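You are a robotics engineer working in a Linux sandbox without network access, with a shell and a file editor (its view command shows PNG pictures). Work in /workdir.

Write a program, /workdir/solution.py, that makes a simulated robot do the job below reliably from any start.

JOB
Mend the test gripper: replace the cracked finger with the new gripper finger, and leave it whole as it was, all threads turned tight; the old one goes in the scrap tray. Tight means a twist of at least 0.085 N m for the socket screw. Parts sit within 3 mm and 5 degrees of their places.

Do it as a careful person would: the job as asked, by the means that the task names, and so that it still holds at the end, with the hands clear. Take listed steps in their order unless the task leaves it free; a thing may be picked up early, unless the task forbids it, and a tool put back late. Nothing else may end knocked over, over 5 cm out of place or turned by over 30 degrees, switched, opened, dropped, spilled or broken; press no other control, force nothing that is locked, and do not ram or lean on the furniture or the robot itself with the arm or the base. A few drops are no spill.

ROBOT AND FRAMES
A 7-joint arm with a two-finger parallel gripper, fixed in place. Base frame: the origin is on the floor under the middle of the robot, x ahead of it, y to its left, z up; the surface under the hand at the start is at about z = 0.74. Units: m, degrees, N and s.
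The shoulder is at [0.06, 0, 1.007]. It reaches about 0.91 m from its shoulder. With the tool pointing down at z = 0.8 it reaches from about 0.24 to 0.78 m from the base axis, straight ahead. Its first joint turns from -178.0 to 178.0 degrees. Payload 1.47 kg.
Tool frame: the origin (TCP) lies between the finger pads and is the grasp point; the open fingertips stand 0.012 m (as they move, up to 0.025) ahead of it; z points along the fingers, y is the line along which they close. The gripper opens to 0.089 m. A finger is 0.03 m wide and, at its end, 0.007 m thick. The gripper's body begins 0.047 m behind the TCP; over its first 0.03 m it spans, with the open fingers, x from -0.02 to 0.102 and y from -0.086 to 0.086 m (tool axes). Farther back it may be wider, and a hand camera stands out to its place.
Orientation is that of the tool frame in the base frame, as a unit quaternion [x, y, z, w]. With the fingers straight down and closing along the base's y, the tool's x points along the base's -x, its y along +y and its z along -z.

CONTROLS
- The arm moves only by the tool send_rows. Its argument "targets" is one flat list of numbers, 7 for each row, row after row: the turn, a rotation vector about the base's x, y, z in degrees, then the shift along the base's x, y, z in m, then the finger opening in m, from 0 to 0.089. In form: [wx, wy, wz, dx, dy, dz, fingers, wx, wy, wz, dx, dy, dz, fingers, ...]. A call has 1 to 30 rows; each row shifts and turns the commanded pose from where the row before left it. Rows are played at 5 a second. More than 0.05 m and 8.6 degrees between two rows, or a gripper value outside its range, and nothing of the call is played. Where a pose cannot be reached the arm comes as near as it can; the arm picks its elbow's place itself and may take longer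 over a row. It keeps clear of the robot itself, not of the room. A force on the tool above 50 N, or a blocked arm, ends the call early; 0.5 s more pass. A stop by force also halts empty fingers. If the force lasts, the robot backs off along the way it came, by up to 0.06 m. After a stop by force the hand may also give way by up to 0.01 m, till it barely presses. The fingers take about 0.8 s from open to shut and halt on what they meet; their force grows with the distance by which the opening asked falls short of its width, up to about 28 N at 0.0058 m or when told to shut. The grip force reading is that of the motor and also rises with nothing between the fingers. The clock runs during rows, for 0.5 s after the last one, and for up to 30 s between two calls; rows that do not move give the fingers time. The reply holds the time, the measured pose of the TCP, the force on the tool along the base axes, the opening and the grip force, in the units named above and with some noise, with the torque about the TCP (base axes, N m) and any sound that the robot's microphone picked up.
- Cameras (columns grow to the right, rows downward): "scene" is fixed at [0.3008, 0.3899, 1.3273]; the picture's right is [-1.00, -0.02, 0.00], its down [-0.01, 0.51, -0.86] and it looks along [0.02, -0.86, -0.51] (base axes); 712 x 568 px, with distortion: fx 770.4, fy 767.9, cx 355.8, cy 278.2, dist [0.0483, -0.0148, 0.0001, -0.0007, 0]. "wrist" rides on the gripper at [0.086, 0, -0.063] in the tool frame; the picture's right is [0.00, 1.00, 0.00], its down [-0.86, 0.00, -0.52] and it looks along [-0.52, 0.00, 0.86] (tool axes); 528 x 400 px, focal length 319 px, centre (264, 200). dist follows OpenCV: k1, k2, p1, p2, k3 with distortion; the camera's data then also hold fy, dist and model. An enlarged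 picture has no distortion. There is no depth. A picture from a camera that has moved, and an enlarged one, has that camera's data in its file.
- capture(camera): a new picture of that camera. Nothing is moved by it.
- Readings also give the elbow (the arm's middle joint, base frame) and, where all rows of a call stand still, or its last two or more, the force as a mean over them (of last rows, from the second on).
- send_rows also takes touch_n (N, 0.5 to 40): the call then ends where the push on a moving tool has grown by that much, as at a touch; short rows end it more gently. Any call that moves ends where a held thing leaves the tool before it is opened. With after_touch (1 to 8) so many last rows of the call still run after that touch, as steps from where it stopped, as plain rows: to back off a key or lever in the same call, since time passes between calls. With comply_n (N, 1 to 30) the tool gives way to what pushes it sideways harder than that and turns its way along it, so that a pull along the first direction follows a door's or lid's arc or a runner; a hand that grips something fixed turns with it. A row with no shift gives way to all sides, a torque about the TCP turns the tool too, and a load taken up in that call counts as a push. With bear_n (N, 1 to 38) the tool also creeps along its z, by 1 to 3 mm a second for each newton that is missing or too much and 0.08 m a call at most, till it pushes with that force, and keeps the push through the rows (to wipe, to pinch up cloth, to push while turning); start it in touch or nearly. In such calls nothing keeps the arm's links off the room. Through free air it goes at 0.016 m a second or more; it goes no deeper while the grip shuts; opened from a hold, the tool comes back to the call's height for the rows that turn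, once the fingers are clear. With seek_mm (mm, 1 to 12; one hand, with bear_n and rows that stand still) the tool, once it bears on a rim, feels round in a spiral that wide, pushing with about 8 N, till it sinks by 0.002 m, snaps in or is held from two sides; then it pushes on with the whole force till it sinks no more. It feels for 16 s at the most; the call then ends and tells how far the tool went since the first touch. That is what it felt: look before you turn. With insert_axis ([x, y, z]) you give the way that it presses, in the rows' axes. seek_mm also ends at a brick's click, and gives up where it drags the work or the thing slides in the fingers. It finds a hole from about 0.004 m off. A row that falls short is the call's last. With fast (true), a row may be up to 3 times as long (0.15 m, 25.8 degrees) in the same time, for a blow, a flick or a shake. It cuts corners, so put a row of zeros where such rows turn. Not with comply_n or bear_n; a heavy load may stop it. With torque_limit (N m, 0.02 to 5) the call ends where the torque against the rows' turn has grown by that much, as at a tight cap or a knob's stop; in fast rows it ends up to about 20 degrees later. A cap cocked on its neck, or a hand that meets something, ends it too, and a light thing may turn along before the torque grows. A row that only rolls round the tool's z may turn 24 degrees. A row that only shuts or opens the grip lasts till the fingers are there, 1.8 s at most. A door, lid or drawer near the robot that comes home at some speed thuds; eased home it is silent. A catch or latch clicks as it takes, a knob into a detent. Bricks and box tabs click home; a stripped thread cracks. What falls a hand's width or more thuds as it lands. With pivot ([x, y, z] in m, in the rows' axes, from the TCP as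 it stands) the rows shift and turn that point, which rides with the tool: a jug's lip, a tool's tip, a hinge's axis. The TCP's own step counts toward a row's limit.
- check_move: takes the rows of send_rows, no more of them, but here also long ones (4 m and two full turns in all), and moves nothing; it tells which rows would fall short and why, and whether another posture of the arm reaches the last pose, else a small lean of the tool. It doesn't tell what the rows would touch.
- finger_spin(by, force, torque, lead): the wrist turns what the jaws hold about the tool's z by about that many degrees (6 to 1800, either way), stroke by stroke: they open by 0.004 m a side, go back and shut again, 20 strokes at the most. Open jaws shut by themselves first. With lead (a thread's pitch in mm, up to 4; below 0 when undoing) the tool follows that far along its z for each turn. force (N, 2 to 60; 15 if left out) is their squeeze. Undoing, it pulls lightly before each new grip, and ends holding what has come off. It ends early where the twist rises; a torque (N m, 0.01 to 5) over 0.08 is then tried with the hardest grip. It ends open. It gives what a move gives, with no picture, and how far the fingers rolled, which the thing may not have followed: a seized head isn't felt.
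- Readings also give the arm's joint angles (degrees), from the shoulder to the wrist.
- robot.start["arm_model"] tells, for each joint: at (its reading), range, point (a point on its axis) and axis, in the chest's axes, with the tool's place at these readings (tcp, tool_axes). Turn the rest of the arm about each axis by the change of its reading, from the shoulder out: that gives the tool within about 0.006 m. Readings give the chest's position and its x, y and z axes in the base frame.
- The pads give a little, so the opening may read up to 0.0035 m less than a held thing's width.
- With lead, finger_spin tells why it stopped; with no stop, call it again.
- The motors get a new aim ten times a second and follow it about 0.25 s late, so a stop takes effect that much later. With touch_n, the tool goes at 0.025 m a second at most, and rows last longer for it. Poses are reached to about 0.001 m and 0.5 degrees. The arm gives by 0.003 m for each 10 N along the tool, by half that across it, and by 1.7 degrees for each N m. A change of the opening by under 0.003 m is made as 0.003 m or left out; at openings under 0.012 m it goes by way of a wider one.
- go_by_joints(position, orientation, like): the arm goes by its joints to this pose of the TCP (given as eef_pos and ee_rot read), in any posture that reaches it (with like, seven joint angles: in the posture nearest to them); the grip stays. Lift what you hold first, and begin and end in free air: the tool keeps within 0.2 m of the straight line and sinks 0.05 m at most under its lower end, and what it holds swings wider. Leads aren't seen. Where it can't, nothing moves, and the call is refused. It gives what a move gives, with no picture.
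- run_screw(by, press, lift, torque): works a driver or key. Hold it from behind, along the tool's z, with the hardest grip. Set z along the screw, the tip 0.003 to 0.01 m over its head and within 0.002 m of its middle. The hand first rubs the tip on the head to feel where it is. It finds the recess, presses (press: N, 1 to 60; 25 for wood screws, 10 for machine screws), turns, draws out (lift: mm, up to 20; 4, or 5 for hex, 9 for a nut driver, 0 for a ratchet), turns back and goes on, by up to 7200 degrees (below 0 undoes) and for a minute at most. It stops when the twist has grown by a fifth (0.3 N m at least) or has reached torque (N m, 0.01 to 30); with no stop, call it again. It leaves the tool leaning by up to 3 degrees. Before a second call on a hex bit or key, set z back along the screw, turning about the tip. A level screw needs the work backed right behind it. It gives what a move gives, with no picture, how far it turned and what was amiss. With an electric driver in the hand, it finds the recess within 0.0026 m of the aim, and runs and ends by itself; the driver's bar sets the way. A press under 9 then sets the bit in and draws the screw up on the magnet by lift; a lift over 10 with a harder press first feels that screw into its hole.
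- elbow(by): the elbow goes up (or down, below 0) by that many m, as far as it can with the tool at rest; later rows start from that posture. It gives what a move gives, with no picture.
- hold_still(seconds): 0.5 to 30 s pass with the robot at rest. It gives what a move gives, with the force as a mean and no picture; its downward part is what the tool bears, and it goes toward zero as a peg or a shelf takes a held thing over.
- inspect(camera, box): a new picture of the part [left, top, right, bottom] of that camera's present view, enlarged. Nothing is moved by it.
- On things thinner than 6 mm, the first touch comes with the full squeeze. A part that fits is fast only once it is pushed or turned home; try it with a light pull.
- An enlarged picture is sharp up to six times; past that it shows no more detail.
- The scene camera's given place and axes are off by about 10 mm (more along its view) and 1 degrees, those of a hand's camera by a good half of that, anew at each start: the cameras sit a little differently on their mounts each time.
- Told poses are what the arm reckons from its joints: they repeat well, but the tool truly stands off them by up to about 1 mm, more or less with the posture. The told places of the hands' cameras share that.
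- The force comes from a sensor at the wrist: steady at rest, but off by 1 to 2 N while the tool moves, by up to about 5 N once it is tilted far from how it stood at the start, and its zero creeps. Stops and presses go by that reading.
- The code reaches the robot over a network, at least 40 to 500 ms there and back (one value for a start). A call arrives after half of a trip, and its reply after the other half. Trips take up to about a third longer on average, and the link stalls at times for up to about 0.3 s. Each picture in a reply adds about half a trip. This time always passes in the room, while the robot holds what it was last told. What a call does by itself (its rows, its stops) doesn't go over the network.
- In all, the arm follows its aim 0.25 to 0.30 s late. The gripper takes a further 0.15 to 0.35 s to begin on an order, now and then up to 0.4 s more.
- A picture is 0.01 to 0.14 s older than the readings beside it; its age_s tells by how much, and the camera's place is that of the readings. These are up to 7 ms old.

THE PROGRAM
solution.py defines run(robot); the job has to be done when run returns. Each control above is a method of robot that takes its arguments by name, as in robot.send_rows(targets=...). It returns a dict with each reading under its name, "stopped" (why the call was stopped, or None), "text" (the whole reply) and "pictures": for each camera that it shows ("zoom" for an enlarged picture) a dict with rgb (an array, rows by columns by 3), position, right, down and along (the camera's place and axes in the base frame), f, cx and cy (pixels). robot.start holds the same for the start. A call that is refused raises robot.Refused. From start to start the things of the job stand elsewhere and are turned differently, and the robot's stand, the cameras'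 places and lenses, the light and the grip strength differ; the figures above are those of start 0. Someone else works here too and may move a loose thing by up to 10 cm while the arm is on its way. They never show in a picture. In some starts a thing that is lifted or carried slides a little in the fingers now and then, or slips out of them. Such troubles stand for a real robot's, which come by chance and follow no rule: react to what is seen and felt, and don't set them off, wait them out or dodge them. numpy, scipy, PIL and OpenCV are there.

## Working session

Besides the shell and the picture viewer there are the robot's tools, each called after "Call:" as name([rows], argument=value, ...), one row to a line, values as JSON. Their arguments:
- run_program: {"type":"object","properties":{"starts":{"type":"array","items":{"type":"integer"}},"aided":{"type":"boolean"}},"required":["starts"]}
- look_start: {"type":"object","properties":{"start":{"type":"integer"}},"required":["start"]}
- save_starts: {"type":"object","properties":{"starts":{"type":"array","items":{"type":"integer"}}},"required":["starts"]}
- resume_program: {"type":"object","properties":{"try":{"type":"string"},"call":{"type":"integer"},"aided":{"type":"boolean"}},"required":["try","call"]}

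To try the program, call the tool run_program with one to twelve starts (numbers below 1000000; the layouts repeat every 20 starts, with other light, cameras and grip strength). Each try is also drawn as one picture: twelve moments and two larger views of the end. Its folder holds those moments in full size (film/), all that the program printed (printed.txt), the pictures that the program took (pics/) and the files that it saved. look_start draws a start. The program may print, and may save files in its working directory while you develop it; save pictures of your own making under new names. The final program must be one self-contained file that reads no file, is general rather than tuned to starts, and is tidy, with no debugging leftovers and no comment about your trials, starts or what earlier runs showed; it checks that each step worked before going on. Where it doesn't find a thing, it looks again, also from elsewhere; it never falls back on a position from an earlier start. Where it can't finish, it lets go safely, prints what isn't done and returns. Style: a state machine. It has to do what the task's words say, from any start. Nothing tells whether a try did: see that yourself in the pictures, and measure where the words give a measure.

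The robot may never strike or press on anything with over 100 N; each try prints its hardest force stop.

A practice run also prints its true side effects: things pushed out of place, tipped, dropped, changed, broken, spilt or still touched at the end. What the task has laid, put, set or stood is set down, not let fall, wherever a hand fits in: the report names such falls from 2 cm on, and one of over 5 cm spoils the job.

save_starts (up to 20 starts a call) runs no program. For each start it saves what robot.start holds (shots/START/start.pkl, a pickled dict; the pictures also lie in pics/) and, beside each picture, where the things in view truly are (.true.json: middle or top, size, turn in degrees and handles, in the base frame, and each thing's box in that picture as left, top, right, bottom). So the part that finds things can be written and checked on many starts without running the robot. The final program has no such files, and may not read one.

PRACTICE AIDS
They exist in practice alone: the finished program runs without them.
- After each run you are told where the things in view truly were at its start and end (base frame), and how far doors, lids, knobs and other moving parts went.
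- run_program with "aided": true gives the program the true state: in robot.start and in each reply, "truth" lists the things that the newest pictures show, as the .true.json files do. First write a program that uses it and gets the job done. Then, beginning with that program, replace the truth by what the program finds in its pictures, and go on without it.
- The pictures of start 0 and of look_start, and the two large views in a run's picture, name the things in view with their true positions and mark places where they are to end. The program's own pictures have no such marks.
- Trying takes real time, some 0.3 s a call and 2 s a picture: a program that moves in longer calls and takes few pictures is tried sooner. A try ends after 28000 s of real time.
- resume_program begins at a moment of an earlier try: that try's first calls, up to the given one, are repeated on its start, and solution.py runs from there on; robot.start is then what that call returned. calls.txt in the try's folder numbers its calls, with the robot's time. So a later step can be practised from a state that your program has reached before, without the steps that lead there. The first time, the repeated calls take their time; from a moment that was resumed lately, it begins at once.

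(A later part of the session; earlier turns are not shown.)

```bash
cd /workdir; cat src/h_place.py
```

```text
# ---------------------------------------------------------------- the things on the bench

# Spots round a hole at which a tip feels for it, the nearest first.
HOPS = [np.zeros(3)] + [radius * turn(UP, angle)[0] for radius, start in ((0.0016, 0), (0.0028, 30), (0.0034, 0))
                        for angle in start + np.array([0, 180, 60, 240, 120, 300])]


class Thing:
    """A thing with its looks, its pose as last known, and a word for where it is."""

    def __init__(self, name, place, shape, marks=None, fall=None, bulk=None):
        self.name, self.place, self.shape, self.marks, self.fall = name, place, shape, marks, fall
        self.bulk = bulk        # the room that it takes up, if that is less than its shape shows
        self.pose = None
        self.fell_at = None     # where to start searching for it, if that pose no longer holds
        self.tried = []         # where it has been searched for since it was last held
        self.fumbles = 0

    def lose(self, fell_at=None):
        self.place, self.fell_at = "unknown", fell_at

    @property
    def corners(self):
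        return np.concatenate([part.corners for part in self.shape])

    def solids(self, pose):
        return [Part(None, pose(part.corners)) for part in self.bulk or self.shape if part.walls is not None]

    def lying(self, point, yaw, roll):
        """Its pose when it lies rolled about its x axis, with its middle over a point and its foot level with that."""
        R = turn(UP, yaw) @ turn([1, 0, 0], roll)
        middle = R @ (self.corners.min(0) + self.corners.max(0)) / 2
        return Pose(point - [*middle[:2], (self.corners @ R[2]).min()], R)


def cloud(boxes):
    """Points all over the faces of the box that bounds each set of corners."""
    points = []
    for low, high in ((corners.min(0), corners.max(0)) for corners in boxes):
        grid = box(*(np.linspace(a, b, int((b - a) / 0.005) + 2) for a, b in zip(low, high)))
        points.append(grid[np.any((grid == low) | (grid == high), axis=1)])
    return np.concatenate(points)


def along_sight(eye, pose, z):
    """A pose moved along the line on which it is seen, to where it has a given z."""
    return Pose(eye + (pose.p - eye) * (z - eye[2]) / (pose.p - eye)[2], pose.R)


class Skyline:
    """How high things reach over each square millimetre of the bench, with some room round them."""

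    def __init__(self, things, room=ROOM):
        self.middle, heights = things[0].pose.p[:2], np.full((1000, 1000), BENCH, np.float32)
        solids = [thing.pose(part.corners) for thing in things for part in thing.bulk or thing.shape]
        for corners in sorted(solids, key=lambda corners: corners[:, 2].max()):
            cv2.fillConvexPoly(heights, cv2.convexHull(self.cells(corners)), float(corners[:, 2].max()))
        self.heights = cv2.dilate(heights, cv2.getStructuringElement(cv2.MORPH_ELLIPSE, (2 * round(room * 1000) + 1,) * 2))

    def cells(self, points):
        return np.int32((points[:, :2] - self.middle) * 1000 + 500.5)

    def headroom(self, points):
        columns, rows = np.clip(self.cells(points), 0, 999).T
        return float(np.min(points[:, 2] - self.heights[rows, columns]))


class Workplace:
    """What is known of the bench, with the moves and looks that all steps share."""

    def __init__(self, robot):
        self.robot = robot
        self.arm = Arm(robot)
        self.eye = Eye(robot, self.arm)
        self.gripper = Thing("the test gripper", "bench", gripper_shape(), GRIPPER_MARKS)
        self.leaflet = Thing("the leaflet", "bench", leaflet_shape([LEAFLET_FRONT] * LEAFLET_STRIPS))
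        self.tray = Thing("the scrap tray", "bench", tray_shape(), TRAY_MARKS, bulk=tray_bulk())
        self.block = Thing("the key's block", "bench", block_shape(), BLOCK_MARKS)
        self.key = Thing("the hex key", "block", key_shape(), fall=KEY_FALL)
        self.old = Thing("the cracked finger", "channel", finger_shape(None), fall=FINGER_FALL)
        self.new = Thing("the new finger", "bench", finger_shape("blue"), FINGER_MARKS, FINGER_FALL)
        self.screws = {x: Thing(f"the {side} screw", "seated", screw_shape(), fall=SCREW_FALL)
                       for x, side in zip(HOLES, ("front", "rear"))}
        self.things = [self.gripper, self.leaflet, self.tray, self.block, self.key, self.old, self.new,
                       *self.screws.values()]
        self.held = None        # the thing in the hand
        self.hold = None        # its pose in the tool frame
        self.misses = 0         # how many steps in a row have failed with that hold
        self.earlier = [None, None]

    @property
    def frame(self):
        return self.gripper.pose

    @property
    def seat(self):
        """A finger's pose in the channel."""
        return self.frame.shifted(CHANNEL * UP)

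    def others(self, *but):
        return [thing for thing in self.things if thing.pose is not None and thing not in (self.held, *but)]

    def screws_that_are(self, *places):
        return [x for x, screw in self.screws.items() if screw.place in places]

    # ---- moving

    def past_wall(self, pose, points):
        """How far the wrist, or some points of the tool frame, would come too near the wall."""
        wrist = self.frame.local(pose(0, 0, -WRIST_BACK))[1] - WRIST_RADIUS
        return max(0.0, WALL - min(wrist, self.frame.local(pose(points))[:, 1].min()))

    def fitting(self, opening, *but, room=ROOM):
        """A test of whether the arm reaches some poses with the hand clear of all things but some."""
        def clear(pose):
            return skyline.headroom(pose(hand)) > -0.002 and not self.past_wall(pose, hand)

        skyline, hand = Skyline(self.others(*but), room), cloud(hand_shape(opening))
        return lambda *poses: all(map(clear, poses)) and self.arm.reaches(*poses)

    def access(self, thing):
        """A sieve for grips (pose, width) on a thing: it yields those that the hand gets to, with the play it has."""
        fitting = cache(lambda opening, room: self.fitting(opening, thing, room=room))
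        return lambda grips: ((pose, width, play) for play, room in ((PLAY, ROOM), (SNUG, ROOM / 2)) for pose, width in grips
                              if fitting(width + play, room)(pose, pose.shifted(0.04 * UP)))

    def route(self, goal):
        """Poses that lead to a goal: straight, or by way of an upright tool if the wrist cannot follow that."""
        start = self.arm.aim
        poses = self.arm.path(start, goal, 0.02)
        if max(start.R[2, 2], goal.R[2, 2]) > -0.97 and not self.arm.reaches(*poses[1:-1:2]):
            ways = [start, *(Pose(pose.p, tool_down(pose.yaw)) for pose in (start, goal)), goal]
            poses = [pose for a, b in zip(ways, ways[1:]) for pose in self.arm.path(a, b, 0.02)]
        return poses

    def travel(self, goal):
        """Goes to a pose in free air, lifting the hand and what it holds over whatever is in between."""
        skyline, points = Skyline(self.others()), cloud(hand_shape(self.arm.gap))
        if self.held:
            points = np.r_[points, self.hold(cloud([part.corners for part in self.held.shape]))]
        poses = [pose.shifted(self.past_wall(pose, points) * self.frame.R[:, 1]) for pose in self.route(goal)]
        lifts = np.array([max(0.0, HOVER - 0.001 - skyline.headroom(pose(points))) for pose in poses])
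        heights = np.array([pose.p[2] for pose in poses]) + lifts
        heights = np.maximum.reduce([heights, np.r_[heights[1:], 0] * (np.r_[lifts[1:], 0] > 0),
                                     np.r_[0, heights[:-1]] * (np.r_[0, lifts[:-1]] > 0)])
        heights = np.minimum(np.maximum.accumulate(heights), np.maximum.accumulate(heights[::-1])[::-1])
        self.arm.move(*(Pose([*pose.p[:2], z], pose.R) for pose, z in zip(poses, heights)), goal)
        if not self.held:
            self.arm.raise_elbow()

    def spread(self, opening):
        """Sets the empty hand's opening, first rising if there is no room for that."""
        lack = HOVER - Skyline(self.others()).headroom(self.arm.pose(cloud(hand_shape(opening))))
        if lack > 0.003:
            self.arm.shift(lack * UP)
        self.arm.open(opening)

    def tool_for(self, pose):
        """Where the tool has to be for the held thing to take a pose."""
        return pose * self.hold.inverse()

    def held_pose(self):
        return self.arm.pose * self.hold

    def grasp(self, thing, width):
        """Shuts the hand on a thing; the pads bring it to their middle and square it up."""
        opening = self.arm.opening
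        if not self.arm.grip(width):
            thing.lose()
            self.arm.open(opening)
            raise Trouble(f"the fingers did not get hold of {thing.name}")
        hold, middle = self.arm.pose.inverse() * thing.pose, thing.corners[:, 2].max() / 2 * UP
        across = max(np.r_[hold.R.T, -hold.R.T], key=lambda axis: axis[1])
        squared = Rotation.from_rotvec(np.cross(across, [0, 1, 0])).as_matrix() @ hold.R
        self.hold = Pose(hold(middle) * [1, 0, 1] - squared @ middle, squared)
        self.held, self.misses = thing, 0
        thing.place, thing.fumbles, thing.tried = "hand", 0, []

    def take(self, thing, grip, width, play=PLAY):
        """Comes down on a thing by feel and grasps it."""
        thing.fumbles += 1
        self.spread(width + play)
        self.travel(grip.shifted(0.04 * UP))
        self.arm.settle(grip.shifted(0.02 * UP))
        if self.arm.move(grip, step=0.004, touch=4) and self.arm.pose.p[2] > grip.p[2] + 0.005:
            thing.lose()
            self.arm.shift(0.02 * UP)
            raise Trouble(f"the fingers met something on their way to {thing.name}")
        self.grasp(thing, width)

    def lift(self, height, stuck="unknown"):
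        """Lifts the held thing by feel. If it does not come, it is left, and its place is named so."""
        thing = self.held
        if self.arm.shift(height * UP, step=0.005, touch=9):
            self.release(thing.pose)
            thing.place = stuck
            raise Trouble(f"{thing.name} is stuck")

    def let_go(self, pose, opening):
        """Opens the hand on the held thing, which should then have some pose."""
        thing, self.held = self.held, None
        thing.pose = pose
        thing.lose()
        self.arm.open(opening)

    def release(self, pose):
        self.let_go(pose, self.arm.gap + SNUG)
        self.arm.shift(-0.05 * self.arm.pose.R[:, 2])

    def lay(self, pose, rest=None):
        """Lowers the held thing by feel towards a pose, and lets go."""
        self.travel(self.tool_for(pose.shifted(0.02 * UP)))
        self.arm.shift(-0.035 * UP, step=0.003, touch=3)
        self.release(rest or pose)

    def settle(self, pose):
        self.arm.settle(self.tool_for(pose), self.hold.p)

    def probe(self, pose, under):
        """Lowers the held thing towards a pose and up to `under` below it; gives the height at which it touched."""
        way = pose.p - self.held_pose().p
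        self.arm.probe(way * [1, 1, 0], under - way[2])
        return self.held_pose().p[2] - BACK_OFF - pose.p[2]

    def sink(self, mouth, depth, hops):
        """Lowers the held thing's tip into a hole, feeling round if it lands beside it; tells whether it went in.

        If it did not, the touches have at least shown how far the tip stands out of the hand.
        """
        self.settle(mouth.shifted(HOVER * UP))
        along, landed = turn(UP, self.arm.pose.yaw), 0.0
        for hop in HOPS[:hops]:
            level = self.probe(mouth.shifted(along @ hop), depth + 0.002)
            if level < max(-0.0025, landed - 0.006):
                return True
            landed = level
        self.hold = self.arm.pose.inverse() * self.held_pose().shifted(-landed * UP)
        return False

    def free_spots(self, thing, good=lambda rest: True):
        """Some free places nearby where a thing would lie `good`, each as (point, heading, roll)."""
        def free(rest):
            ground = rest(body) * [1, 1, 0] + (BENCH + 0.001) * UP
            on_bench = np.all(self.frame.local(ground)[:, :2] > (BENCH_EDGE, WALL))
            return on_bench and skyline.headroom(ground) > 0 and good(rest)

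        skyline, fall = Skyline(self.others(thing)), thing.fall
        body = cloud([np.r_[thing.corners - fall.margin, thing.corners + fall.margin]])
        near = self.arm.pose.p if thing.place in ("hand", "slipped") else thing.pose.p
        points = [self.frame(x, y, 0) for x in np.arange(-0.17, 0.05, 0.03) for y in np.arange(-0.23, 0.2, 0.03)]
        spots = product(sorted(points, key=lambda point: np.linalg.norm(point - near)),
                        self.frame.yaw + np.arange(-180, 180, 30), {rest for _, rest in fall.layings})
        return list(islice((spot for spot in spots if free(thing.lying(*spot))), 100))

    def laying(self, thing, hold, width, spots):
        """A thing's poses when let go and at rest, on the first of some spots where a hold allows that, or None."""
        fits, hand = self.fitting(width + SNUG, thing), np.concatenate(hand_shape(width))
        for roll, rest_roll in thing.fall.layings:
            if (thing.lying(0.004 * UP, 0, roll) * hold.inverse())(hand)[:, 2].min() > 0:
                for point, yaw, _ in (spot for spot in spots if spot[2] == rest_roll):
                    pose = thing.lying(point, yaw, roll)
                    if fits(*(pose.shifted(z * UP) * hold.inverse() for z in (0.004, 0.04))):
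                        return pose, thing.lying(point, yaw, rest_roll)
        return None

    # ---- looking

    def look(self, at=None, width=None):
        """A view in which the held thing counts as part of the hand."""
        view = self.eye.look(at, width)
        if self.held:
            view.screens += self.held.solids(self.held_pose())
        return view

    def overview(self):
        """Two views of the whole work area."""
        if not self.held:
            self.spread(OPEN)
        views = []
        for side, earlier in zip((0.03, -0.14), self.earlier):
            self.travel(Pose(self.frame(-0.05, side, 0.31), tool_down(self.frame.yaw, 28)))
            views.append(self.look())
            views[-1].earlier = earlier
        return views

    def glance(self):
        """Looks over the bench, to find again what has been moved and to tell later what has changed."""
        self.earlier = [None, None]
        self.earlier = views = self.overview()
        for thing in (self.tray, self.block, self.new):
            if thing.place == "bench" and self.fit_flat(views, thing.shape, thing.pose, 0.003)[1] < 0.55:
                self.find(thing, views)

    def beside(self, points):
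        """Which points lie off the test gripper's plate."""
        return np.any(np.abs(self.frame.local(points)[..., :2] - [0.014, 0.034]) > [0.12, 0.08], axis=-1)

    def find(self, thing, views):
        """Searches views for a thing that stands on the bench."""
        with_key = thing is self.block and self.key.place == "block"
        rough, score = search(views, thing.marks + STOWED_KEY_MARKS * with_key, self.frame.p, 0.32, 0.0025, 360, self.beside)
        if score < 0.5:
            raise Trouble(f"{thing.name} is not to be seen")
        ways = [rough, Pose.flat(rough.p, rough.yaw + 180)] if thing is self.block and not with_key else [rough]
        thing.pose, _ = max((self.fit_flat(views, thing.shape, way, 0.005) for way in ways), key=lambda fit: fit[1])
        if with_key:
            self.key.pose = self.key_at_rest()

    def see_leaflet(self, views):
        """Finds the leaflet's foot: where the bare bench ends behind the test gripper and the key's block."""
        grid = level_grid(Pose(self.frame(LEAFLET_FRONT + 0.03, 0, 0), self.frame.R), (0.03, 0.3), 0.003)
        bare = sum(view.sample(grid, colour_maps(view)["bench"]) for view in views) + 0.05
        fronts = [LEAFLET_FRONT + 0.003 * min(map(run_end, strip)) for strip in np.array_split(bare, LEAFLET_STRIPS)]
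        self.leaflet.shape = leaflet_shape(np.maximum(fronts, self.frame.local(self.block.pose.p)[0] + 0.06))

    def key_at_rest(self):
        yaw = self.frame.yaw + wrap(self.block.pose.yaw + 90 - self.frame.yaw, 180)
        return Pose.flat(self.block.pose(KEY_HOLE, 0, KEY_REST), yaw)

    @staticmethod
    def fit_flat(views, shape, guess, reach):
        return fit_shape(views, shape, lambda x: guess.nudged([0, 0, x[0], x[1], x[2], 0]), 3, reach)

    def confirm(self, thing, middle, width, measure=True):
        """Looks at a thing from close by. If it is not where it was, it is searched for and the step starts anew."""
        pose, share = self.fit_flat([self.look(thing.pose(middle), width)], thing.shape, thing.pose, 0.004)
        if share < (0.55 if measure else 0.3):
            self.find(thing, self.overview())
            raise Trouble(f"{thing.name} was not where it had been")
        if measure:
            thing.pose = pose

    def view_from(self, side, point, width):
        """A close view of a point, from the left (+1) or the right (-1)."""
        angles = ((60, 0), (40, 0), (70, 20), (40, 20), (20, 0), (20, 30), (10, 45), (-10, 0))
        stances = (holding(point, ahead, self.arm.bearing(point) + side * yaw, pitch)
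                   for ahead in ((0.01, 0, 0.13), (0.01, 0, 0.19), (0.01, 0.06, 0.15)) for yaw, pitch in angles)
        self.travel(sure(first(stances, self.fitting(OPEN))))
        return self.look(point, width)

    def borne(self, thing, margin):
        """A test of whether a thing could rest in a pose, neither floating nor sunk into the bench."""
        skyline, body = Skyline(self.others(thing)), cloud([part.corners for part in thing.shape])
        return lambda pose: skyline.headroom(pose(body)) < margin and pose(thing.corners)[:, 2].min() > BENCH - margin

    def spot(self, thing):
        """Searches the bench for a fallen thing, first near where it was lost; gives poses that it may have there."""
        def allowed(points):
            apart = [np.linalg.norm(points[..., :2] - point[:2], axis=-1) > 0.012 for point in barred]
            in_tray = np.all(np.abs(self.tray.pose.local(points)[..., :2]) < (0.085, 0.06), axis=-1)
            return np.all(apart + [~in_tray | (thing is not self.key)], axis=0)

        views, fall, borne = self.overview(), thing.fall, self.borne(thing, 0.016)
        misleading = {self.key: self.tray.solids(self.tray.pose), self.old: self.old.solids(self.seat)}
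        for view in views:
            view.screens += misleading.get(thing, [])
        if thing.marks and not thing.tried:
            upright, score = search(views, thing.marks, self.frame.p, 0.32, 0.0025, 360, self.beside)
            if score > 0.6:
                return [upright]
        barred = thing.tried + [self.new.pose(x, 0, 0) for x in self.screws_that_are("new finger")]
        if fall is SCREW_FALL:
            barred += [self.frame(x, 0, 0) for x in HOLES]
            barred += [other.pose(fall.middle) for other in self.others(thing) if other.fall is fall]
        turns = [turn(UP, yaw) @ turn([0, 1, 0], tilt) @ turn([1, 0, 0], roll)
                 for yaw, tilt, roll in product(fall.yaws, fall.tilts, fall.rolls)]
        for radius in (0.09, 0.3):
            finds = [(*search(views, ringed(fall.colour, fall.half, 0.007, z), thing.fell_at, radius, 0.0025, 180, allowed), z)
                     for z in np.arange(0.006, 0.13 if thing is self.key else 0.065, 0.008)]
            for patch, score, z in sorted(finds, key=lambda find: find[2] - find[1]):
                poses = list(filter(borne, (patch * Pose(z * UP - R @ fall.middle, R) for R in turns)))
                if score > 0.55 and poses:
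                    return poses
        thing.fell_at, thing.tried = None, []
        raise Trouble(f"{thing.name} is not to be seen")

    def locate(self, thing):
        """Measures a thing in whatever pose: where it should be, or else wherever it shows on the bench."""
        fall, fallen = thing.fall, thing.fell_at is not None
        starts = self.spot(thing) if fallen else [thing.pose]
        point = starts[0](fall.middle)
        thing.tried += [point] * fallen
        self.spread(OPEN)
        views = [self.view_from(side, point, fall.span) for side in sorted((1, -1), key=lambda side: side * self.arm.wrist)]
        for view, other in product(views, self.others(thing, self.leaflet)):
            view.screens += other.solids(other.pose)
        parts = [Part(part.look or "steel", part.corners) for part in thing.shape]
        pose, share = fit_freely(views, parts, starts, 6 if fallen or fall is not SCREW_FALL else 0, self.borne(thing, 0.006))
        if share < 0.6:
            thing.lose(thing.fell_at if fallen else point)
            raise Trouble(f"{thing.name} is not where it seemed to be")
        thing.pose = pose

    # ---- measuring the key, and what the hand holds

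    def fit_held(self, views, starts, stiffness, reach):
        """Fits the held thing from some holds on. It can slide along the pads: x and z, weighed by their stiffness."""
        prior = np.array([0.5, 0.02, 0.5, stiffness[0], 0.5, stiffness[1]])
        places = [lambda x, start=start: self.arm.pose.nudged(x) * start for start in starts]
        pose, share = fit_best(views, self.held.shape, places, 6, reach, lambda x: prior * x)
        if share < 0.4:
            raise Trouble(f"{self.held.name} cannot be made out in the hand")
        return self.arm.pose.inverse() * pose

    def slid(self, slides):
        """The hold after each of some slides (x, z, turn)."""
        return [Pose([x, 0, z], turn([0, 1, 0], angle)) * self.hold for x, z, angle in slides]

    def match_handle(self, view, holds):
        """Takes on the hold that a view shows, of some that bring the key's handle ever farther up in the picture."""
        edge = [0.0268 * np.sign(self.hold.R[0, 0]), 0, KEY_LENGTH - 0.0078]
        redness = cue(view.sample(self.arm.pose([[hold([edge])[0] for hold in holds]])), "red")[0]
        hold = holds[run_end(redness - 0.5)]
        if np.linalg.norm(hold([edge]) - self.hold([edge])) > 0.002:
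            self.hold = hold

    def see_key_lean(self):
        """Measures how the held key leans in the jaws while a socket keeps its tip in place."""
        leans = [turn([0, 1, 0], angle) for angle in np.arange(20, -20, -0.1)]
        self.match_handle(self.eye.look(), [Pose(self.hold.p, lean @ self.hold.R) for lean in leans])

    def see_held_key(self):
        """Measures the held key against a plain background: first its handle, then the end of its dark shaft."""
        view, down = self.eye.look(), -self.arm.pose.R[2]
        self.match_handle(view, [self.hold.shifted(slide * down) for slide in np.arange(-0.015, 0.035, 0.0001)])
        handle = Pose(self.hold(0, 0, KEY_LENGTH), np.eye(3))
        holds = [Pose(handle.p, turn([0, 1, 0], angle)) * handle.inverse() * self.hold for angle in np.arange(-20, 20, 0.1)]
        tips = np.array([hold.p for hold in holds]) + np.array([[[0, y, 0]] for y in (0, -0.006, 0.006)])
        dark = cue(view.sample(self.arm.pose(tips)), "dark")
        shaft = np.clip(dark[0] - dark[1:].max(0), 0, 0.4)
        hold = holds[40 + np.correlate(shaft, np.repeat([1, -1], 40)).argmax()]
        self.hold = self.fit_held([view, self.eye.look(self.arm.pose(hold.p), 0.05)], [hold], (2, 2), 0.002)

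    def see_standing_key(self, tip, sunk):
        """Measures how the key stands whose tip is sunk into something at a known point."""
        def fit(leans):
            places = [lambda x, lean=lean: upright.nudged([*(x[:2] + lean), x[2], 0, 0, x[3]]) for lean in leans]
            return fit_best(views, shape, places, 4, 0.004, lambda x: 2 * x[3:])

        views, upright = [self.eye.look()], Pose.flat(tip, self.key.pose.yaw)
        shape = self.key.shape + [Part(None, prism(0.006, (-0.002, sunk + 0.004), 8))]
        pose, share = fit([(0, 0)])
        if share < 0.7:
            pose, share = fit(product(np.linspace(-0.3, 0.3, 11), repeat=2))
        if share < 0.55:
            self.key.lose(tip)
            raise Trouble("the key does not stand where it was left")
        self.key.pose = Pose(tip, pose.R)
        return self.key.pose

    def gauge_key(self, yaw):
        """Finds the held key's tip by a look, and by a touch on the finger between the screws."""
        skyline, disc = Skyline(self.others()), prism(0.012, [0.001], 8)
        grounds = [self.frame(x, y, 0) for y in (-0.068, -0.09) for x in (0, 0.025, -0.025, 0.05, -0.05, 0.075)]
        ground = first(grounds, lambda point: skyline.headroom(point + disc) > 0)
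        sight = self.tool_for(Pose.flat(np.zeros(3), yaw))(self.eye.mount.p)
        self.travel(self.tool_for(Pose.flat((grounds[0] if ground is None else ground) + sight * 0.068 / sight[2], yaw)))
        self.see_held_key()
        spot = Pose.flat(self.frame(0, 0, CHANNEL + TANG), yaw)
        self.travel(self.tool_for(spot.shifted((HEAD + FREE + HOVER) * UP)))
        self.arm.shift(-(HEAD + FREE + 2 * HOVER) * UP, step=0.003, touch=3)
        tip = self.held_pose()
        slide = tip.p[2] - spot.p[2]
        tip = tip.shifted(-slide * UP) if slide > 0.0025 else along_sight(self.eye.pose.p, tip, spot.p[2])
        self.hold = self.arm.pose.inverse() * tip
```

```bash
cd /workdir; cat src/i_key.py
```

```text
# ---------------------------------------------------------------- working the screws with the key

UNDO, DO_UP = 1, -1     # senses of turning, anticlockwise from above


class Driver:
    """Turns a screw stroke by stroke. Between strokes the key stands in the socket while the hand swings back."""

    def __init__(self, work, screw, sense):
        self.work, self.arm, self.screw, self.sense = work, work.arm, screw, sense
        self.top = screw.pose(0, 0, SCREW_LENGTH)
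        self.loose = self.top[2] > SEAT + 0.3 * FREE
        self.deepest = min(0.008, self.top[2] - SEAT + HEAD - 0.0006)     # any deeper, and the tip is beside the head
        self.low, self.high = self.offsets()
        self.turned = 0.0

    def socket(self):
        """Where the key's tip should be by now."""
        top = np.clip(self.top[2] + self.sense * self.turned / 360 * PITCH, SEAT, SEAT + FREE)
        return np.array([*self.top[:2], top - SOCKET])

    def key_yaw(self, offset):
        """The key's heading when the tool heads some degrees off straight out."""
        return self.arm.bearing(self.top) + offset - self.work.hold.yaw

    def offsets(self):
        """The ends of the longest run of tool headings at which the key can stand upright on the screw."""
        fits, runs = self.work.fitting(HANDLE_WIDTH), [[]]
        for offset in range(-150, 151, 15):
            if fits(self.work.tool_for(Pose.flat(self.top, self.key_yaw(offset)))):
                runs[-1].append(offset)
            else:
                runs.append([])
        run = max(runs, key=len)
        if len(run) < 6:
            raise Trouble("there is no room to turn the key")
        return run[0], run[-1]

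    def aim(self, yaw):
        """Brings the tip over the screw, and measures the head from there."""
        work = self.work
        work.travel(work.tool_for(Pose.flat(self.top + HOVER * UP, yaw)))
        guess = Pose(self.top - SCREW_LENGTH * UP, np.eye(3))
        screw, share = fit_shape([work.look(self.top, 0.04)], screw_shape()[:1], lambda d: guess.shifted([*d, 0]), 2, 0.002)
        if share > 0.6:
            self.top = screw(0, 0, SCREW_LENGTH)

    def room(self, way):
        """How far the key can turn one way, in the hold in which it has been brought."""
        return min(self.high + self.arm.wrist if way > 0 else -self.arm.wrist - self.low, self.arm.wrist_room(way))

    def swing(self, degrees):
        """Turns the key about its tip while pressing it down; tells whether the twist rose."""
        pivot = self.work.held_pose().p - self.arm.pose.p
        return self.arm.twist(degrees, 7.5, bear_n=4, insert_axis=[0, 0, -1], pivot=pivot.tolist(), torque_limit=0.12)

    def feel(self):
        """Presses the key on and turns it to and fro, until it has sunk in and drives; gives how deep it is."""
        self.arm.play([(np.zeros(3), np.zeros(3))] * 4, bear_n=4, insert_axis=[0, 0, -1])
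        way, depth = DO_UP if self.room(DO_UP) > 60 else UNDO, 0.0
        for _ in range(6):
            way, sunk = way if self.room(way) > 30 else -way, depth > 0.0027
            stiff = self.swing(way * min(40 if sunk else 75, self.room(way)))
            depth = self.top[2] - self.work.held_pose().p[2]
            if stiff or sunk or not 0.0006 < depth < self.deepest:
                break
        return depth

    def enter(self):
        """Sets the key into the socket. A loose screw is at once turned as far as the hand goes."""
        work, far_end = self.work, self.low if self.sense == UNDO else self.high
        yaw = self.key_yaw(far_end if self.loose else np.clip(-self.arm.wrist, self.low, self.high))
        work.gauge_key(yaw)
        self.aim(yaw)
        for hop in HOPS[:7]:
            work.settle(Pose.flat(self.top + 0.7 * hop + 0.008 * UP, yaw))
            depth = self.feel()
            if 0.0027 < depth < self.deepest:
                self.top[2] -= max(0.0, depth - 0.0045)
                if self.loose:
                    self.swing(self.sense * self.room(self.sense))
                    self.count(abs(self.arm.wrist + far_end))
                return
            self.arm.shift(0.012 * UP)
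            if not -0.001 < depth < 0.0027:
                break
            work.travel(work.tool_for(Pose.flat(self.top + HOVER * UP, yaw)))
        raise Trouble(f"the key did not go into {self.screw.name}")

    def count(self, degrees):
        self.turned += degrees
        self.screw.pose = Pose(self.socket() + (SOCKET - SCREW_LENGTH) * UP, self.screw.pose.R)

    def let_go(self):
        """Leaves the key standing and raises the hand clear of it."""
        self.work.let_go(self.work.held_pose(), OPEN)
        self.arm.move(Pose(self.socket() + (KEY_LENGTH + 0.03) * UP, tool_down(self.arm.pose.yaw)))

    def regrip(self, skew):
        """Takes hold of the handle as far back as the wrist goes; the closing jaws may turn it by up to `skew`."""
        work, arm, sense = self.work, self.arm, self.sense
        self.let_go()

        def swing_back():
            room = arm.wrist_room(-sense)
            ahead = (sense * (arm.pose.yaw - work.key.pose.yaw) - room) % 180
            back = room if ahead <= skew else room - (180 - ahead)
            if abs(back) > 3:
                arm.twist(-sense * back, 24)

        swing_back()
        key = work.see_standing_key(self.socket(), SOCKET)
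        leaning = not standing(key, 3.5)
        skew = 4 if leaning else skew
        swing_back()
        upright = Pose.flat(self.socket(), key.yaw + wrap(arm.pose.yaw - key.yaw, 180))
        if leaning:
            grip = key_grip(key, wrap(arm.pose.yaw - upright.yaw))
            arm.move(grip.nudged([0, 0, 0, 0, 0, -0.03]), grip, step=0.01)
            work.grasp(work.key, HANDLE_WIDTH)
            arm.move(work.tool_for(upright), step=0.004)
        else:
            arm.move(Pose(self.socket() + KEY_LENGTH * UP, tool_down(arm.pose.yaw)), step=0.015)
            work.key.pose = upright.nudged([0, -key.R[2, 0], 0, 0, 0, 0])
            work.grasp(work.key, HANDLE_WIDTH)
        self.turned += sense * wrap(upright.yaw - key.yaw)

    def stroke(self, degrees, per_row, limit):
        """Turns by so much at most, as far as the wrist goes; tells whether the twist rose by `limit` before."""
        wrist, degrees = self.arm.wrist, min(degrees, self.arm.wrist_room(self.sense))
        stiff = self.arm.twist(self.sense * degrees, per_row, bear_n=3, torque_limit=limit)
        self.count(abs(self.arm.wrist - wrist) * self.arm.gearing)
        return stiff

    def undo(self):
        """Runs the screw out; tells whether it is free.

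        A screw that is nearly free would not hold the key up. So the last stroke begins well before that, and the key
        is not let go at all in a screw that is loose already.
        """
        needed = (SEAT + FREE - self.top[2]) / PITCH * 360 + 50
        while needed - self.turned > 230 and not self.loose:
            self.regrip(26)
            room = self.arm.wrist_room(UNDO)
            if self.stroke(max(20, room - 180) if 50 < needed - self.turned - room < 180 else room, 24, 0.6):
                raise Trouble(f"{self.screw.name} does not turn")
        return self.turned >= needed

    def do_up(self):
        """Runs the screw in, more gently near its seat, and then pulls it tight."""
        brisk = (self.top[2] - SEAT) / PITCH * 360 - 450
        while self.turned < brisk + 1800:
            early = self.turned < brisk
            self.regrip(26 if early else 4)
            if self.stroke(360, 24 if early else 12, 0.12):
                for _ in range(8):
                    if abs(self.arm.torque[2]) < TIGHT and self.arm.wrist_room(self.sense) > 0:
                        self.arm.twist(self.sense * 4, 4)
                if abs(self.arm.torque[2]) >= TIGHT:
                    self.arm.twist(-self.sense * 6, 6)
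                    return True
        raise Trouble(f"{self.screw.name} does not come tight")
```

```bash
cd /workdir; cat src/j_job.py
```

```text
# ---------------------------------------------------------------- the job

# Where the lettering is in the tool frame, and the tool's heading (from straight out) and pitch.
CALIBRATION_VIEWS = (((0.04, 0, 0.12), 0, 10), ((0.04, 0.06, 0.12), 0, 10), ((0.04, -0.06, 0.12), 0, 10),
                     ((0, 0, 0.11), 85, 25), ((0, 0, 0.10), 85, 0), ((0, 0, 0.05), 0, 0),
                     ((0, 0, 0.09), -85, 0), ((0.04, 0.02, 0.11), -85, 25))
FINGER_SLIDES = list(product((-0.003, 0, 0.003), (0, 0.004, 0.008), (0, -6, 6)))


class Job(Workplace):
    """The state machine. Each state is a method that returns the next one; plan picks it from how things stand."""

    def run(self):
        state, troubles = self.find_gripper, Counter()
        for _ in range(400):
            name = state.__name__
            try:
                state = state()
                if name != "plan":
                    troubles[name] = self.misses = 0
            except (Trouble, self.robot.Refused) as trouble:
                print(f"{name}: {trouble}")
                if isinstance(trouble, Dropped):
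                    self.note_drop()
                troubles[name] += 4 if isinstance(trouble, Bumped) else 1
                self.misses += 1
                state = None if troubles[name] > 9 else self.plan if self.old.pose else state
            if state is None:
                break
        self.clear_hand()
        print("\n".join(f"not done: {what}" for what in self.left_to_do()) or "done")

    def note_drop(self):
        thing = self.held
        thing.lose(self.held_pose().p)
        if thing.fall is SCREW_FALL:
            thing.place = "slipped"
        self.held = self.arm.held_width = None

    def plan(self):
        if self.held and self.misses % 5 == 4:
            return self.put_down
        if self.held is self.key:
            if self.arm.held_width == HANDLE_WIDTH and self.misses < 2 and self.screws_that_are("seated", "started"):
                return self.undo if self.screws_that_are("seated") else self.tighten
            return self.stow_key
        if self.held:
            return {self.old: self.scrap_old, self.new: self.fit_new}.get(self.held, self.insert_screw)
        if self.first_that_is("slipped"):
            return self.empty_hand
        if abs(self.arm.upper_arm) > 70:
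            return self.unwind
        if self.first_that_is("unknown"):
            return self.check_thing
        if self.first_that_is("astray"):
            return self.fetch_new if self.first_that_is("astray") is self.new else self.fetch_stray
        if self.new.place == "bench" and not self.handy(self.fitting(FINGER_WIDTH + PLAY, self.new), self.new.pose):
            return self.turn_new
        if self.screws_that_are("seated", "started"):
            return self.take_key
        if self.screws_that_are("free"):
            return self.take_screw
        if self.old.place == "channel":
            return self.take_old
        return self.take_new if self.new.place == "bench" else self.finish

    def first_that_is(self, place):
        return first(self.things, lambda thing: thing.place == place)

    def left_to_do(self):
        goals = [(self.old, "tray", "is not in the scrap tray"), (self.new, "channel", "is not fitted"),
                 *((screw, "tight", "is not tight in the new finger") for screw in self.screws.values()),
                 (self.key, "block", "is not back in its block")]
        return [f"{thing.name} {words}" for thing, place, words in goals if thing.place != place]

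    def unwind(self):
        high = Pose(self.frame(-0.03, -0.03, 0.25), tool_down(self.frame.yaw))
        self.spread(OPEN)
        self.arm.shift(max(0.0, high.p[2] - self.arm.pose.p[2]) * UP + (high.p - self.arm.pose.p) * [0.4, 0.4, 0])
        self.arm.unwind(high)
        return self.plan

    # ---- getting to know the bench

    def find_gripper(self):
        scene = View(self.robot.capture(camera="scene")["pictures"]["scene"])
        rough, score = search([scene], GRIPPER_MARKS, [0.3, 0], 0.8, 0.012)
        if score < 0.35:
            self.arm.unwind(Pose(turn(UP, 25) @ self.arm.pose.p, tool_down(self.arm.bearing(self.arm.pose.p) + 25)))
            raise Trouble("the test gripper is not to be seen")
        self.arm.unwind(Pose(rough(-0.05, 0, 0.34), tool_down(rough.yaw)))
        self.arm.move(Pose(rough(-0.05, 0, 0.31), tool_down(rough.yaw, 28)))
        self.gripper.pose, score = search([self.look()], GRIPPER_MARKS, rough.p, 0.15, 0.006)
        if score < 0.45:
            raise Trouble("the test gripper is not where it seemed")
        self.leaflet.pose = self.frame
        return self.calibrate

    def calibrate(self):
        """Works out how the hand's camera sits, from views of the lettering on the test gripper."""
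        lettering, views = Pose(self.frame(0.052, 0.034, 0.052), self.frame.R), []
        for ahead, yaw, pitch in CALIBRATION_VIEWS:
            self.travel(holding(lettering.p, ahead, self.arm.bearing(lettering.p) + yaw, pitch))
            views.append(self.look())
        self.eye.error, lettering, misfit = fit_mount(views, lettering)
        self.gripper.pose = Pose.flat(lettering(-0.052, -0.034, 0) * [1, 1, 0] + BENCH * UP, self.frame.yaw)
        if misfit > 0.0008:
            raise Trouble("the views of the lettering do not agree")
        return self.survey

    def survey(self):
        self.earlier = views = self.overview()
        plate, share = self.fit_flat(views, self.gripper.shape, self.frame, 0.005)
        if share < 0.4:
            raise Trouble("the test gripper's plate cannot be made out")
        self.gripper.pose = Pose(self.frame.p, plate.R)
        for thing in (self.tray, self.block, self.new):
            self.find(thing, views)
        self.see_leaflet(views)
        sightings = [[along_sight(eye, tip, SEAT - SCREW_LENGTH).p for eye, tip in sights]
                     for sights in self.sight_screws().values()]
        from_each_side = np.mean(sightings, 0)
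        middle = from_each_side.mean(0)
        self.eye.error[3:] += (middle - from_each_side[-1]) @ self.eye.pose.R
        self.gripper.pose = Pose([*middle[:2], BENCH], self.frame.R)
        self.old.pose = self.seat
        for x, screw in self.screws.items():
            screw.pose = Pose(self.frame(x, 0, SEAT - SCREW_LENGTH - BENCH), self.frame.R)
        return self.plan

    def sight_screws(self):
        """Looks at the screws in the test gripper from two sides; gives for each its (camera, tip) from either."""
        middle = self.frame(0, 0, SEAT - BENCH)
        sights = {x: [] for x in self.screws_that_are("seated", "free", "started", "tight")}
        for side in sorted((-90, 90), key=lambda side: side * self.arm.wrist):
            self.travel(holding(middle, (0, 0, 0.13), self.frame.yaw + side))
            view = self.look(middle, 0.06)
            for x in sights:
                screw, guess = self.screws[x], Pose(self.frame(x, 0, SEAT - SCREW_LENGTH - BENCH + FREE / 2), self.frame.R)
                places = [lambda d, hop=hop: guess.shifted([*(d + hop), 0]) for hop in product((-0.003, 0, 0.003), repeat=2)]
                tip, share = fit_best([view], screw_shape()[:1], places, 2, 0.002)
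                if share < 0.5:
                    if self.old.pose:
                        screw.lose()
                    raise Trouble(f"{screw.name} cannot be made out")
                sights[x].append((view.pose.p - (SCREW_LENGTH - HEAD / 2) * UP, tip))
        return sights

    def measure_screws(self):
        """Finds where the screws in the test gripper are; gives how far each stands above its seat."""
        rises = {}
        for x, sights in self.sight_screws().items():
            seated, free = (np.array([along_sight(*sight, SEAT - SCREW_LENGTH + z).p for sight in sights]) for z in (0, FREE))
            apart, closing = np.diff(seated, axis=0)[0], np.diff(free - seated, axis=0)[0]
            share = -apart @ closing / (closing @ closing)
            self.screws[x].pose = Pose(np.mean(seated + share * (free - seated), 0), self.frame.R)
            rises[x] = share * FREE
        return rises

    # ---- the key

    def tipped(self, pose, hold, fits):
        """An upright pose of the key, tipped towards the robot by as little as lets a hold reach it, or None."""
        axis = turn(UP, self.arm.bearing(pose.p) - 90)[:, 0]
        return first((Pose(pose.p, turn(axis, tilt) @ pose.R) for tilt in range(0, 13, 2)), lambda pose: fits(pose * hold.inverse()))

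    def stow_pose(self, hold):
        """An upright pose of the key in its block that a hold reaches, or None.

        Held by the handle, the key goes in as it stood; held by the shaft, as nearly so as the arm allows.
        """
        fits, rest = self.fitting(HANDLE_WIDTH + PLAY, self.key), self.key_at_rest()
        skews = [0] if abs(hold.R[1, 1]) > 0.7 else [0] + [side * skew for skew in range(15, 91, 15) for side in (1, -1)]

        def swing(pose):
            return abs(wrap((pose * hold.inverse()).yaw - self.arm.bearing(rest.p)) + self.arm.wrist)

        poses = [pose for skew in skews
                 for pose in sorted((Pose.flat(rest.p, rest.yaw + skew + flip) for flip in (0, 180)), key=swing)]
        return first(poses, lambda pose: all(self.tipped(pose.shifted(z * UP), hold, fits) for z in (0.002, 0.016, 0.037, 0.045))
                     and first(handle_grips(pose, 0), lambda grip: fits(grip, grip.shifted(0.04 * UP))))

    def take_key(self):
        def grip():
            fits = self.fitting(HANDLE_WIDTH + PLAY, self.key)
            return sure(first(handle_grips(self.key.pose, self.frame.yaw), lambda pose: fits(pose, pose.shifted(0.05 * UP))))

        if self.screws_that_are("started"):
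            self.measure_screws()
        self.spread(OPEN)
        self.travel(grip().shifted(0.05 * UP))
        self.confirm(self.block, (0, 0, BLOCK_TOP), 0.15)
        self.see_standing_key(self.key_at_rest().p, BLOCK_TOP - KEY_REST)
        self.take(self.key, grip(), HANDLE_WIDTH)
        self.arm.shift(self.key.pose.R[:, 2] * 0.036, step=0.01)
        return self.plan

    def undo(self):
        return self.drive(UNDO, Driver.undo, "seated", "free")

    def tighten(self):
        return self.drive(DO_UP, Driver.do_up, "started", "tight")

    def drive(self, sense, run_through, before, after):
        driver = Driver(self, self.screws[self.screws_that_are(before)[0]], sense)
        driver.enter()
        if run_through(driver):
            driver.screw.place = after
        self.see_key_lean()
        self.arm.shift(0.015 * UP, step=0.005)
        return self.plan

    def stow_key(self):
        def over(height):
            return sure(self.tipped(rest.shifted(height * UP), self.hold, fits))

        depth, by_handle = BLOCK_TOP - KEY_REST, self.arm.held_width == HANDLE_WIDTH
        rest, fits = sure(self.stow_pose(self.hold)), self.fitting(HANDLE_WIDTH + PLAY, self.key)
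        if by_handle:
            self.travel(self.tool_for(over(0.045).shifted(-0.016 * self.block.pose.R[:, 0])))
            self.confirm(self.block, (0, 0, BLOCK_TOP), 0.15)
            self.see_held_key()
            rest = Pose(self.key_at_rest().p, rest.R)
        mouth = over(depth + HOVER).shifted(-HOVER * UP)
        self.travel(self.tool_for(mouth.shifted(HOVER * UP)))
        if not self.sink(mouth, 0.007, 7 if by_handle else 19):
            self.arm.shift(0.012 * UP)
            if not by_handle:
                self.put_down()
            raise Trouble("the key did not go into its block")
        aside = (self.held_pose().p - mouth.p) * [1, 1, 0]
        self.arm.move(*(self.tool_for(over(z).shifted(aside)) for z in (0.016, 0.002)), step=0.003, touch=5)
        self.release(rest)
        return self.plan

    # ---- the screws

    def take_screw(self):
        self.glance()
        for x, rise in self.measure_screws().items():
            if rise < FREE * 0.3:
                self.screws[x].place = "seated"
                raise Trouble(f"{self.screws[x].name} is still in its thread")
        x = self.screws_that_are("free")[0]
        screw = self.screws[x]
        self.take(screw, screw_grip(self.seat, x).shifted((screw.pose.p - self.seat(x, 0, 0)) * [1, 1, 0]), HEAD_WIDTH)
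        self.lift(0.016, "seated")
        return self.plan

    def hole_of(self, screw):
        return first(self.screws, lambda x: self.screws[x] is screw)

    def mouth_for(self, screw, hold):
        """The pose in which a screw enters its hole in the new finger from a hold, or None."""
        upright = hold.R[2, 2] < -0.999
        fits = self.fitting(HEAD_WIDTH, screw, *[self.new] * int(upright), room=ROOM / 2)
        ahead = self.new.pose.yaw - hold.inverse().yaw
        poses = [Pose.flat(self.new.pose(self.hole_of(screw), 0, TANG), ahead + skew)
                 for skew in ((0, 180) if upright else sorted(range(-180, 180, 15), key=abs))]
        return first(poses, lambda pose: fits(*(pose.shifted(z * UP) * hold.inverse() for z in (-0.007, 0.03))))

    def insert_screw(self):
        screw, upright = self.held, self.hold.R[2, 2] < -0.999
        mouth = sure(self.mouth_for(screw, self.hold))
        aside = [self.tool_for(mouth.shifted(self.new.pose.R @ [-0.005, y, z])) for z in (0.024, 0.04) for y in (-0.025, 0.025)]
        self.travel(first(aside, self.fitting(HEAD_WIDTH)) or aside[-1])
        self.confirm(self.new, (-0.02, 0, TANG), 0.13)
        self.see_held_screw(0.001 if upright and not self.misses else 0.008)
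        mouth = sure(self.mouth_for(screw, self.hold))
        self.travel(self.tool_for(mouth.shifted((HOVER + 0.011) * UP)))
        if not self.sink(mouth, TANG, 7 if upright else 13):
            self.arm.shift(0.012 * UP)
            raise Trouble(f"{screw.name} did not go into the new finger")
        self.confirm(self.new, (-0.02, 0, TANG), 0.13, measure=False)
        self.release(mouth.shifted(-TANG * UP))
        return self.plan

    def see_held_screw(self, play):
        """Measures the held screw. One camera cannot tell an offset from a slide: what is beyond `play` counts as one."""
        view = self.eye.look(self.held_pose().p, 0.04)
        offsets = [(x, 0, 0) for x in (0, -0.003, 0.003, -0.006, 0.006) if abs(x) < play + 0.003]
        seen = self.fit_held([view], self.slid(offsets), (0.05, 20), 0.003)
        eye = self.arm.pose.local(view.pose.p)
        share = (np.clip(seen.p[0], self.hold.p[0] - play, self.hold.p[0] + play) - eye[0]) / (seen.p - eye)[0]
        self.hold = Pose((eye + share * (seen.p - eye)) * [1, 0, 1], self.hold.R)

    # ---- the fingers

    def take_old(self):
        self.glance()
        self.take(self.old, finger_grip(self.seat), FINGER_WIDTH)
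        self.lift(0.015)
        return self.plan

    def tray_pose(self, hold):
        """A pose of the cracked finger in the tray that a hold reaches, or None."""
        fits = self.fitting(FINGER_WIDTH + PLAY, self.tray)
        yaw = self.frame.yaw + wrap(self.tray.pose.yaw - self.frame.yaw, 180)
        poses = [self.old.lying(self.tray.pose(0, 0, 0.003), yaw + flip, roll) for roll in (0, 90, 180, 270) for flip in (0, 180)]
        poses.sort(key=lambda pose: abs(wrap((pose * hold.inverse()).yaw - self.frame.yaw)))
        return first(poses, lambda pose: abs((pose * hold.inverse()).R[2, 1]) < 0.3
                     and fits(*(pose.shifted(z * UP) * hold.inverse() for z in (0, 0.05))))

    def scrap_old(self):
        self.travel(self.tool_for(sure(self.tray_pose(self.hold)).shifted(0.045 * UP)))
        self.confirm(self.tray, (0, 0, 0.02), 0.25)
        self.lay(sure(self.tray_pose(self.hold)))
        return self.plan

    @staticmethod
    def handy(fits, finger):
        """Whether the new finger, lying so, can be given its screws and be picked up for fitting."""
        grips = [finger_grip(finger), finger_grip(finger).shifted(0.06 * UP), *(screw_grip(finger, x) for x in HOLES)]
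        return standing(finger, 5) and fits(*grips)

    def turn_new(self):
        """Lays the new finger where it is handy."""
        grip, _, _ = sure(next(self.access(self.new)(finger_grips(self.new.pose)), None))
        self.travel(grip.shifted(0.05 * UP))
        self.confirm(self.new, (-0.03, 0, TANG), 0.17)
        self.lay_anew(self.new, finger_grips(self.new.pose), partial(self.handy, self.fitting(FINGER_WIDTH + PLAY, self.new)))
        return self.plan

    def take_new(self):
        self.glance()
        self.travel(finger_grip(self.new.pose).shifted(0.06 * UP))
        self.confirm(self.new, (-0.03, 0, TANG), 0.17)
        self.take(self.new, finger_grip(self.new.pose), FINGER_WIDTH)
        self.lift(0.015)
        return self.plan

    def fit_new(self):
        self.new.shape = finger_shape("blue", HOLES, hang=FREE)
        self.travel(self.tool_for(Pose(self.seat(-0.01, -0.05, 0.02), self.seat.R)))
        views = [self.eye.look(), self.eye.look(self.held_pose().p, 0.09)]
        hold = self.fit_held(views, self.slid(FINGER_SLIDES), (0.05, 0.05), 0.003)
        if np.abs(hold(self.new.corners) - self.hold(self.new.corners)).max() > 0.0025:
            self.hold = Pose(hold.p * [1, 0, 1], hold.R)
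        above = Pose(self.seat(-0.001, 0, 0), self.seat.R)
        self.travel(self.tool_for(above.shifted((FREE + HOVER) * UP)))
        self.settle(above.shifted((FREE + HOVER) * UP))
        self.arm.shift(-(FREE + HOVER + 0.006) * UP, step=0.003, touch=3)
        if self.held_pose().p[2] > self.seat.p[2] + 0.012:
            self.arm.shift(0.01 * UP)
            raise Trouble("the new finger did not go into its channel")
        self.press_home()
        return self.plan

    def press_home(self):
        """Works the held new finger down into its channel and up to the end stop, and lets go."""
        wiggle = [(0, 1), (0, -1), (0, -1), (-1, 0), (0, 1), (0, 1), (0, -1), (1, 0), (0, 0)]
        self.arm.play([(np.zeros(3), self.seat.R[:, :2] @ step * 0.0006) for step in wiggle for _ in range(2)],
                      bear_n=5, insert_axis=[0, 0, -1])
        self.arm.shift(0.003 * self.seat.R[:, 0], step=0.001, touch=3)
        self.new.shape = finger_shape("blue", self.screws_that_are("new finger"))
        self.release(self.seat)

    # ---- checking what has been set down, and fetching what has fallen

    def check_thing(self):
        """Finds a thing that has left the hand, and names its place."""
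        thing = self.first_that_is("unknown")
        self.locate(thing)
        name_place = {self.key: self.key_place, self.old: self.old_place, self.new: self.new_place}
        thing.place = name_place.get(thing, self.screw_place)(thing)
        return self.plan

    def key_place(self, key):
        rest = self.key_at_rest()
        skew = wrap(key.pose.yaw - rest.yaw, 180)
        if standing(key.pose, 15) and np.linalg.norm(key.pose.p - rest.p) < 0.015 and abs(skew) < 20:
            key.pose = Pose.flat(rest.p, rest.yaw + skew)
            return "block"
        return "astray"

    def old_place(self, old):
        corners = self.tray.pose.local(old.pose(old.corners))
        return "tray" if np.all(np.abs(corners[:, :2]) < (0.078, 0.053)) and corners[:, 2].mean() < 0.025 else "astray"

    def new_place(self, new):
        """A finger that has been handled may have lost its screws, so those are checked next."""
        new.shape = finger_shape("blue")
        for x in self.screws_that_are("new finger"):
            self.screws[x].pose = new.pose * Pose.flat([x, 0, 0], 0)
            self.screws[x].lose()
        off_seat = new.pose(new.corners) - self.seat(new.corners)
        if np.abs(off_seat).max() < 0.0025 and off_seat[:, 2].max() < 0.0015:
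            new.pose = self.seat
            return "channel"
        if standing(new.pose, 4) and new.pose.p[2] < BENCH + 0.0025:
            new.pose = Pose.flat([*new.pose.p[:2], BENCH], new.pose.yaw)
            return "bench"
        return "astray"

    def screw_place(self, screw):
        def inside(finger):
            head = finger.pose.local(screw.pose(0, 0, SCREW_LENGTH - HEAD / 2))
            upright = finger.pose.R[:, 2] @ screw.pose.R[:, 2] > 0.9
            return upright and np.hypot(head[0] - x, head[1]) < 0.006 and head[2] < TANG + SCREW_LENGTH - HEAD - 0.001

        x = self.hole_of(screw)
        if self.old.place == "channel" and inside(self.old):
            return "free"
        if not inside(self.new):
            return "astray"
        if self.new.place == "channel":
            return "started"
        screw.pose, self.new.shape = None, finger_shape("blue", self.screws_that_are("new finger") + [x])
        return "new finger"

    def empty_hand(self):
        """A screw that has slipped may still lie on top of the shut pads, so they open close over a free spot."""
        screw = self.first_that_is("slipped")
        way_up, fits = self.way_up(screw), self.fitting(HEAD_WIDTH + SNUG, screw)
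        spots = self.free_spots(screw, way_up)
        spots.sort(key=lambda spot: not way_up(screw.lying(*spot[:2], -spot[2])))
        tool = sure(first((holding(point, (0, 0, FINGERTIP), yaw + side) for point, yaw, _ in spots for side in (90, -90)), fits))
        self.travel(tool.shifted(0.015 * UP))
        self.arm.shift(-0.02 * UP, step=0.003, touch=3)
        self.arm.shift(0.002 * UP)
        self.arm.open(HEAD_WIDTH + 0.003)
        self.robot.hold_still(seconds=1.0)
        self.arm.open(HEAD_WIDTH + SNUG)
        self.arm.shift(0.03 * UP)
        screw.lose(tool.p)
        return self.plan

    def way_up(self, thing):
        """Gives a function that finds for a stray thing's pose a grip from which it can go on to its place, or None."""
        grips, goal = {self.old: (finger_grips, self.tray_pose), self.key: (raising_key_grips, self.stow_pose)}.get(
            thing, (raising_screw_grips, partial(self.mouth_for, thing)))
        access = self.access(thing)
        return lambda pose: first(access(grips(pose)), lambda grip: goal(grip[0].inverse() * pose))

    def fetch_new(self):
        """Presses the new finger home if it is nearly in its channel, else lays it on the bench, more nearly upright."""
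        new, fits = self.new, self.fitting(FINGER_WIDTH + PLAY, self.new)
        if np.linalg.norm(new.pose.p - self.seat.p) < 0.007 and np.linalg.norm(turn_between(new.pose.R, self.seat.R)) < 15:
            self.take(new, finger_grip(self.seat).shifted(0.003 * UP), FINGER_WIDTH)
            self.press_home()
        elif standing(new.pose, 135):
            self.lay_anew(new, finger_grips(new.pose), partial(self.handy, fits))
        else:
            self.lay_anew(new, finger_grips(new.pose), lambda rest: standing(rest, 135) and fits(finger_grip(rest)))
        return self.plan

    def fetch_stray(self):
        """Picks up a thing that lies astray. If no grip on it is of use, it is first laid so that there is one."""
        thing = self.first_that_is("astray")
        if thing is not self.old and not standing(thing.pose, 45):
            thing.pose = levelled(thing.pose)
        way_up = self.way_up(thing)
        grip = way_up(thing.pose) if thing.fumbles < 2 else None
        if grip:
            self.take(thing, *grip)
            self.lift(0.015)
        else:
            thing.pose = thing.pose if thing is self.old else levelled(thing.pose)
            grips = {self.old: finger_grips, self.key: moving_key_grips}.get(thing, moving_screw_grips)
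            self.lay_anew(thing, grips(thing.pose), way_up)
        return self.plan

    def lay_anew(self, thing, grips, good):
        """Moves a thing to a free spot where it lies `good`. Each fumble passes over some of the grips."""
        grips, spots = list(self.access(thing)(grips)), self.free_spots(thing, good)
        skip = 3 * thing.fumbles % max(1, len(grips))
        for grip in grips[skip:] + grips[:skip]:
            poses = self.laying(thing, grip[0].inverse() * thing.pose, grip[1], spots)
            if poses:
                self.take(thing, *grip)
                self.lift(0.015)
                return self.lay(*poses)
        raise Trouble(f"the hand cannot get at {thing.name}")

    def put_down(self):
        """Lays the held thing on a free spot, from where it can be taken in a new hold."""
        if self.held.fall is SCREW_FALL:
            self.hold = levelled(self.hold, up=[1, 0, 0])
        self.lay(*sure(self.laying(self.held, self.hold, self.arm.held_width, self.free_spots(self.held))))
        return self.plan

    # ---- the end

    def finish(self):
        for x, rise in self.measure_screws().items():
            if rise > 0.0012:
                self.screws[x].place = "started"
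                raise Trouble(f"{self.screws[x].name} is not down on its seat")

    def clear_hand(self):
        """Sets down whatever the hand still holds, and raises it."""
        try:
            if self.held:
                self.put_down()
            self.arm.shift(0.03 * UP)
            if self.frame:
                self.travel(Pose(self.frame(-0.08, 0, 0.28), tool_down(self.frame.yaw)))
        except (Trouble, self.robot.Refused) as trouble:
            print(f"clear_hand: {trouble}")
            if self.held and not isinstance(trouble, Dropped):
                self.arm.shift(-0.2 * UP, step=0.005, touch=3)
                self.release(self.held_pose())


def run(robot):
    Job(robot).run()
```

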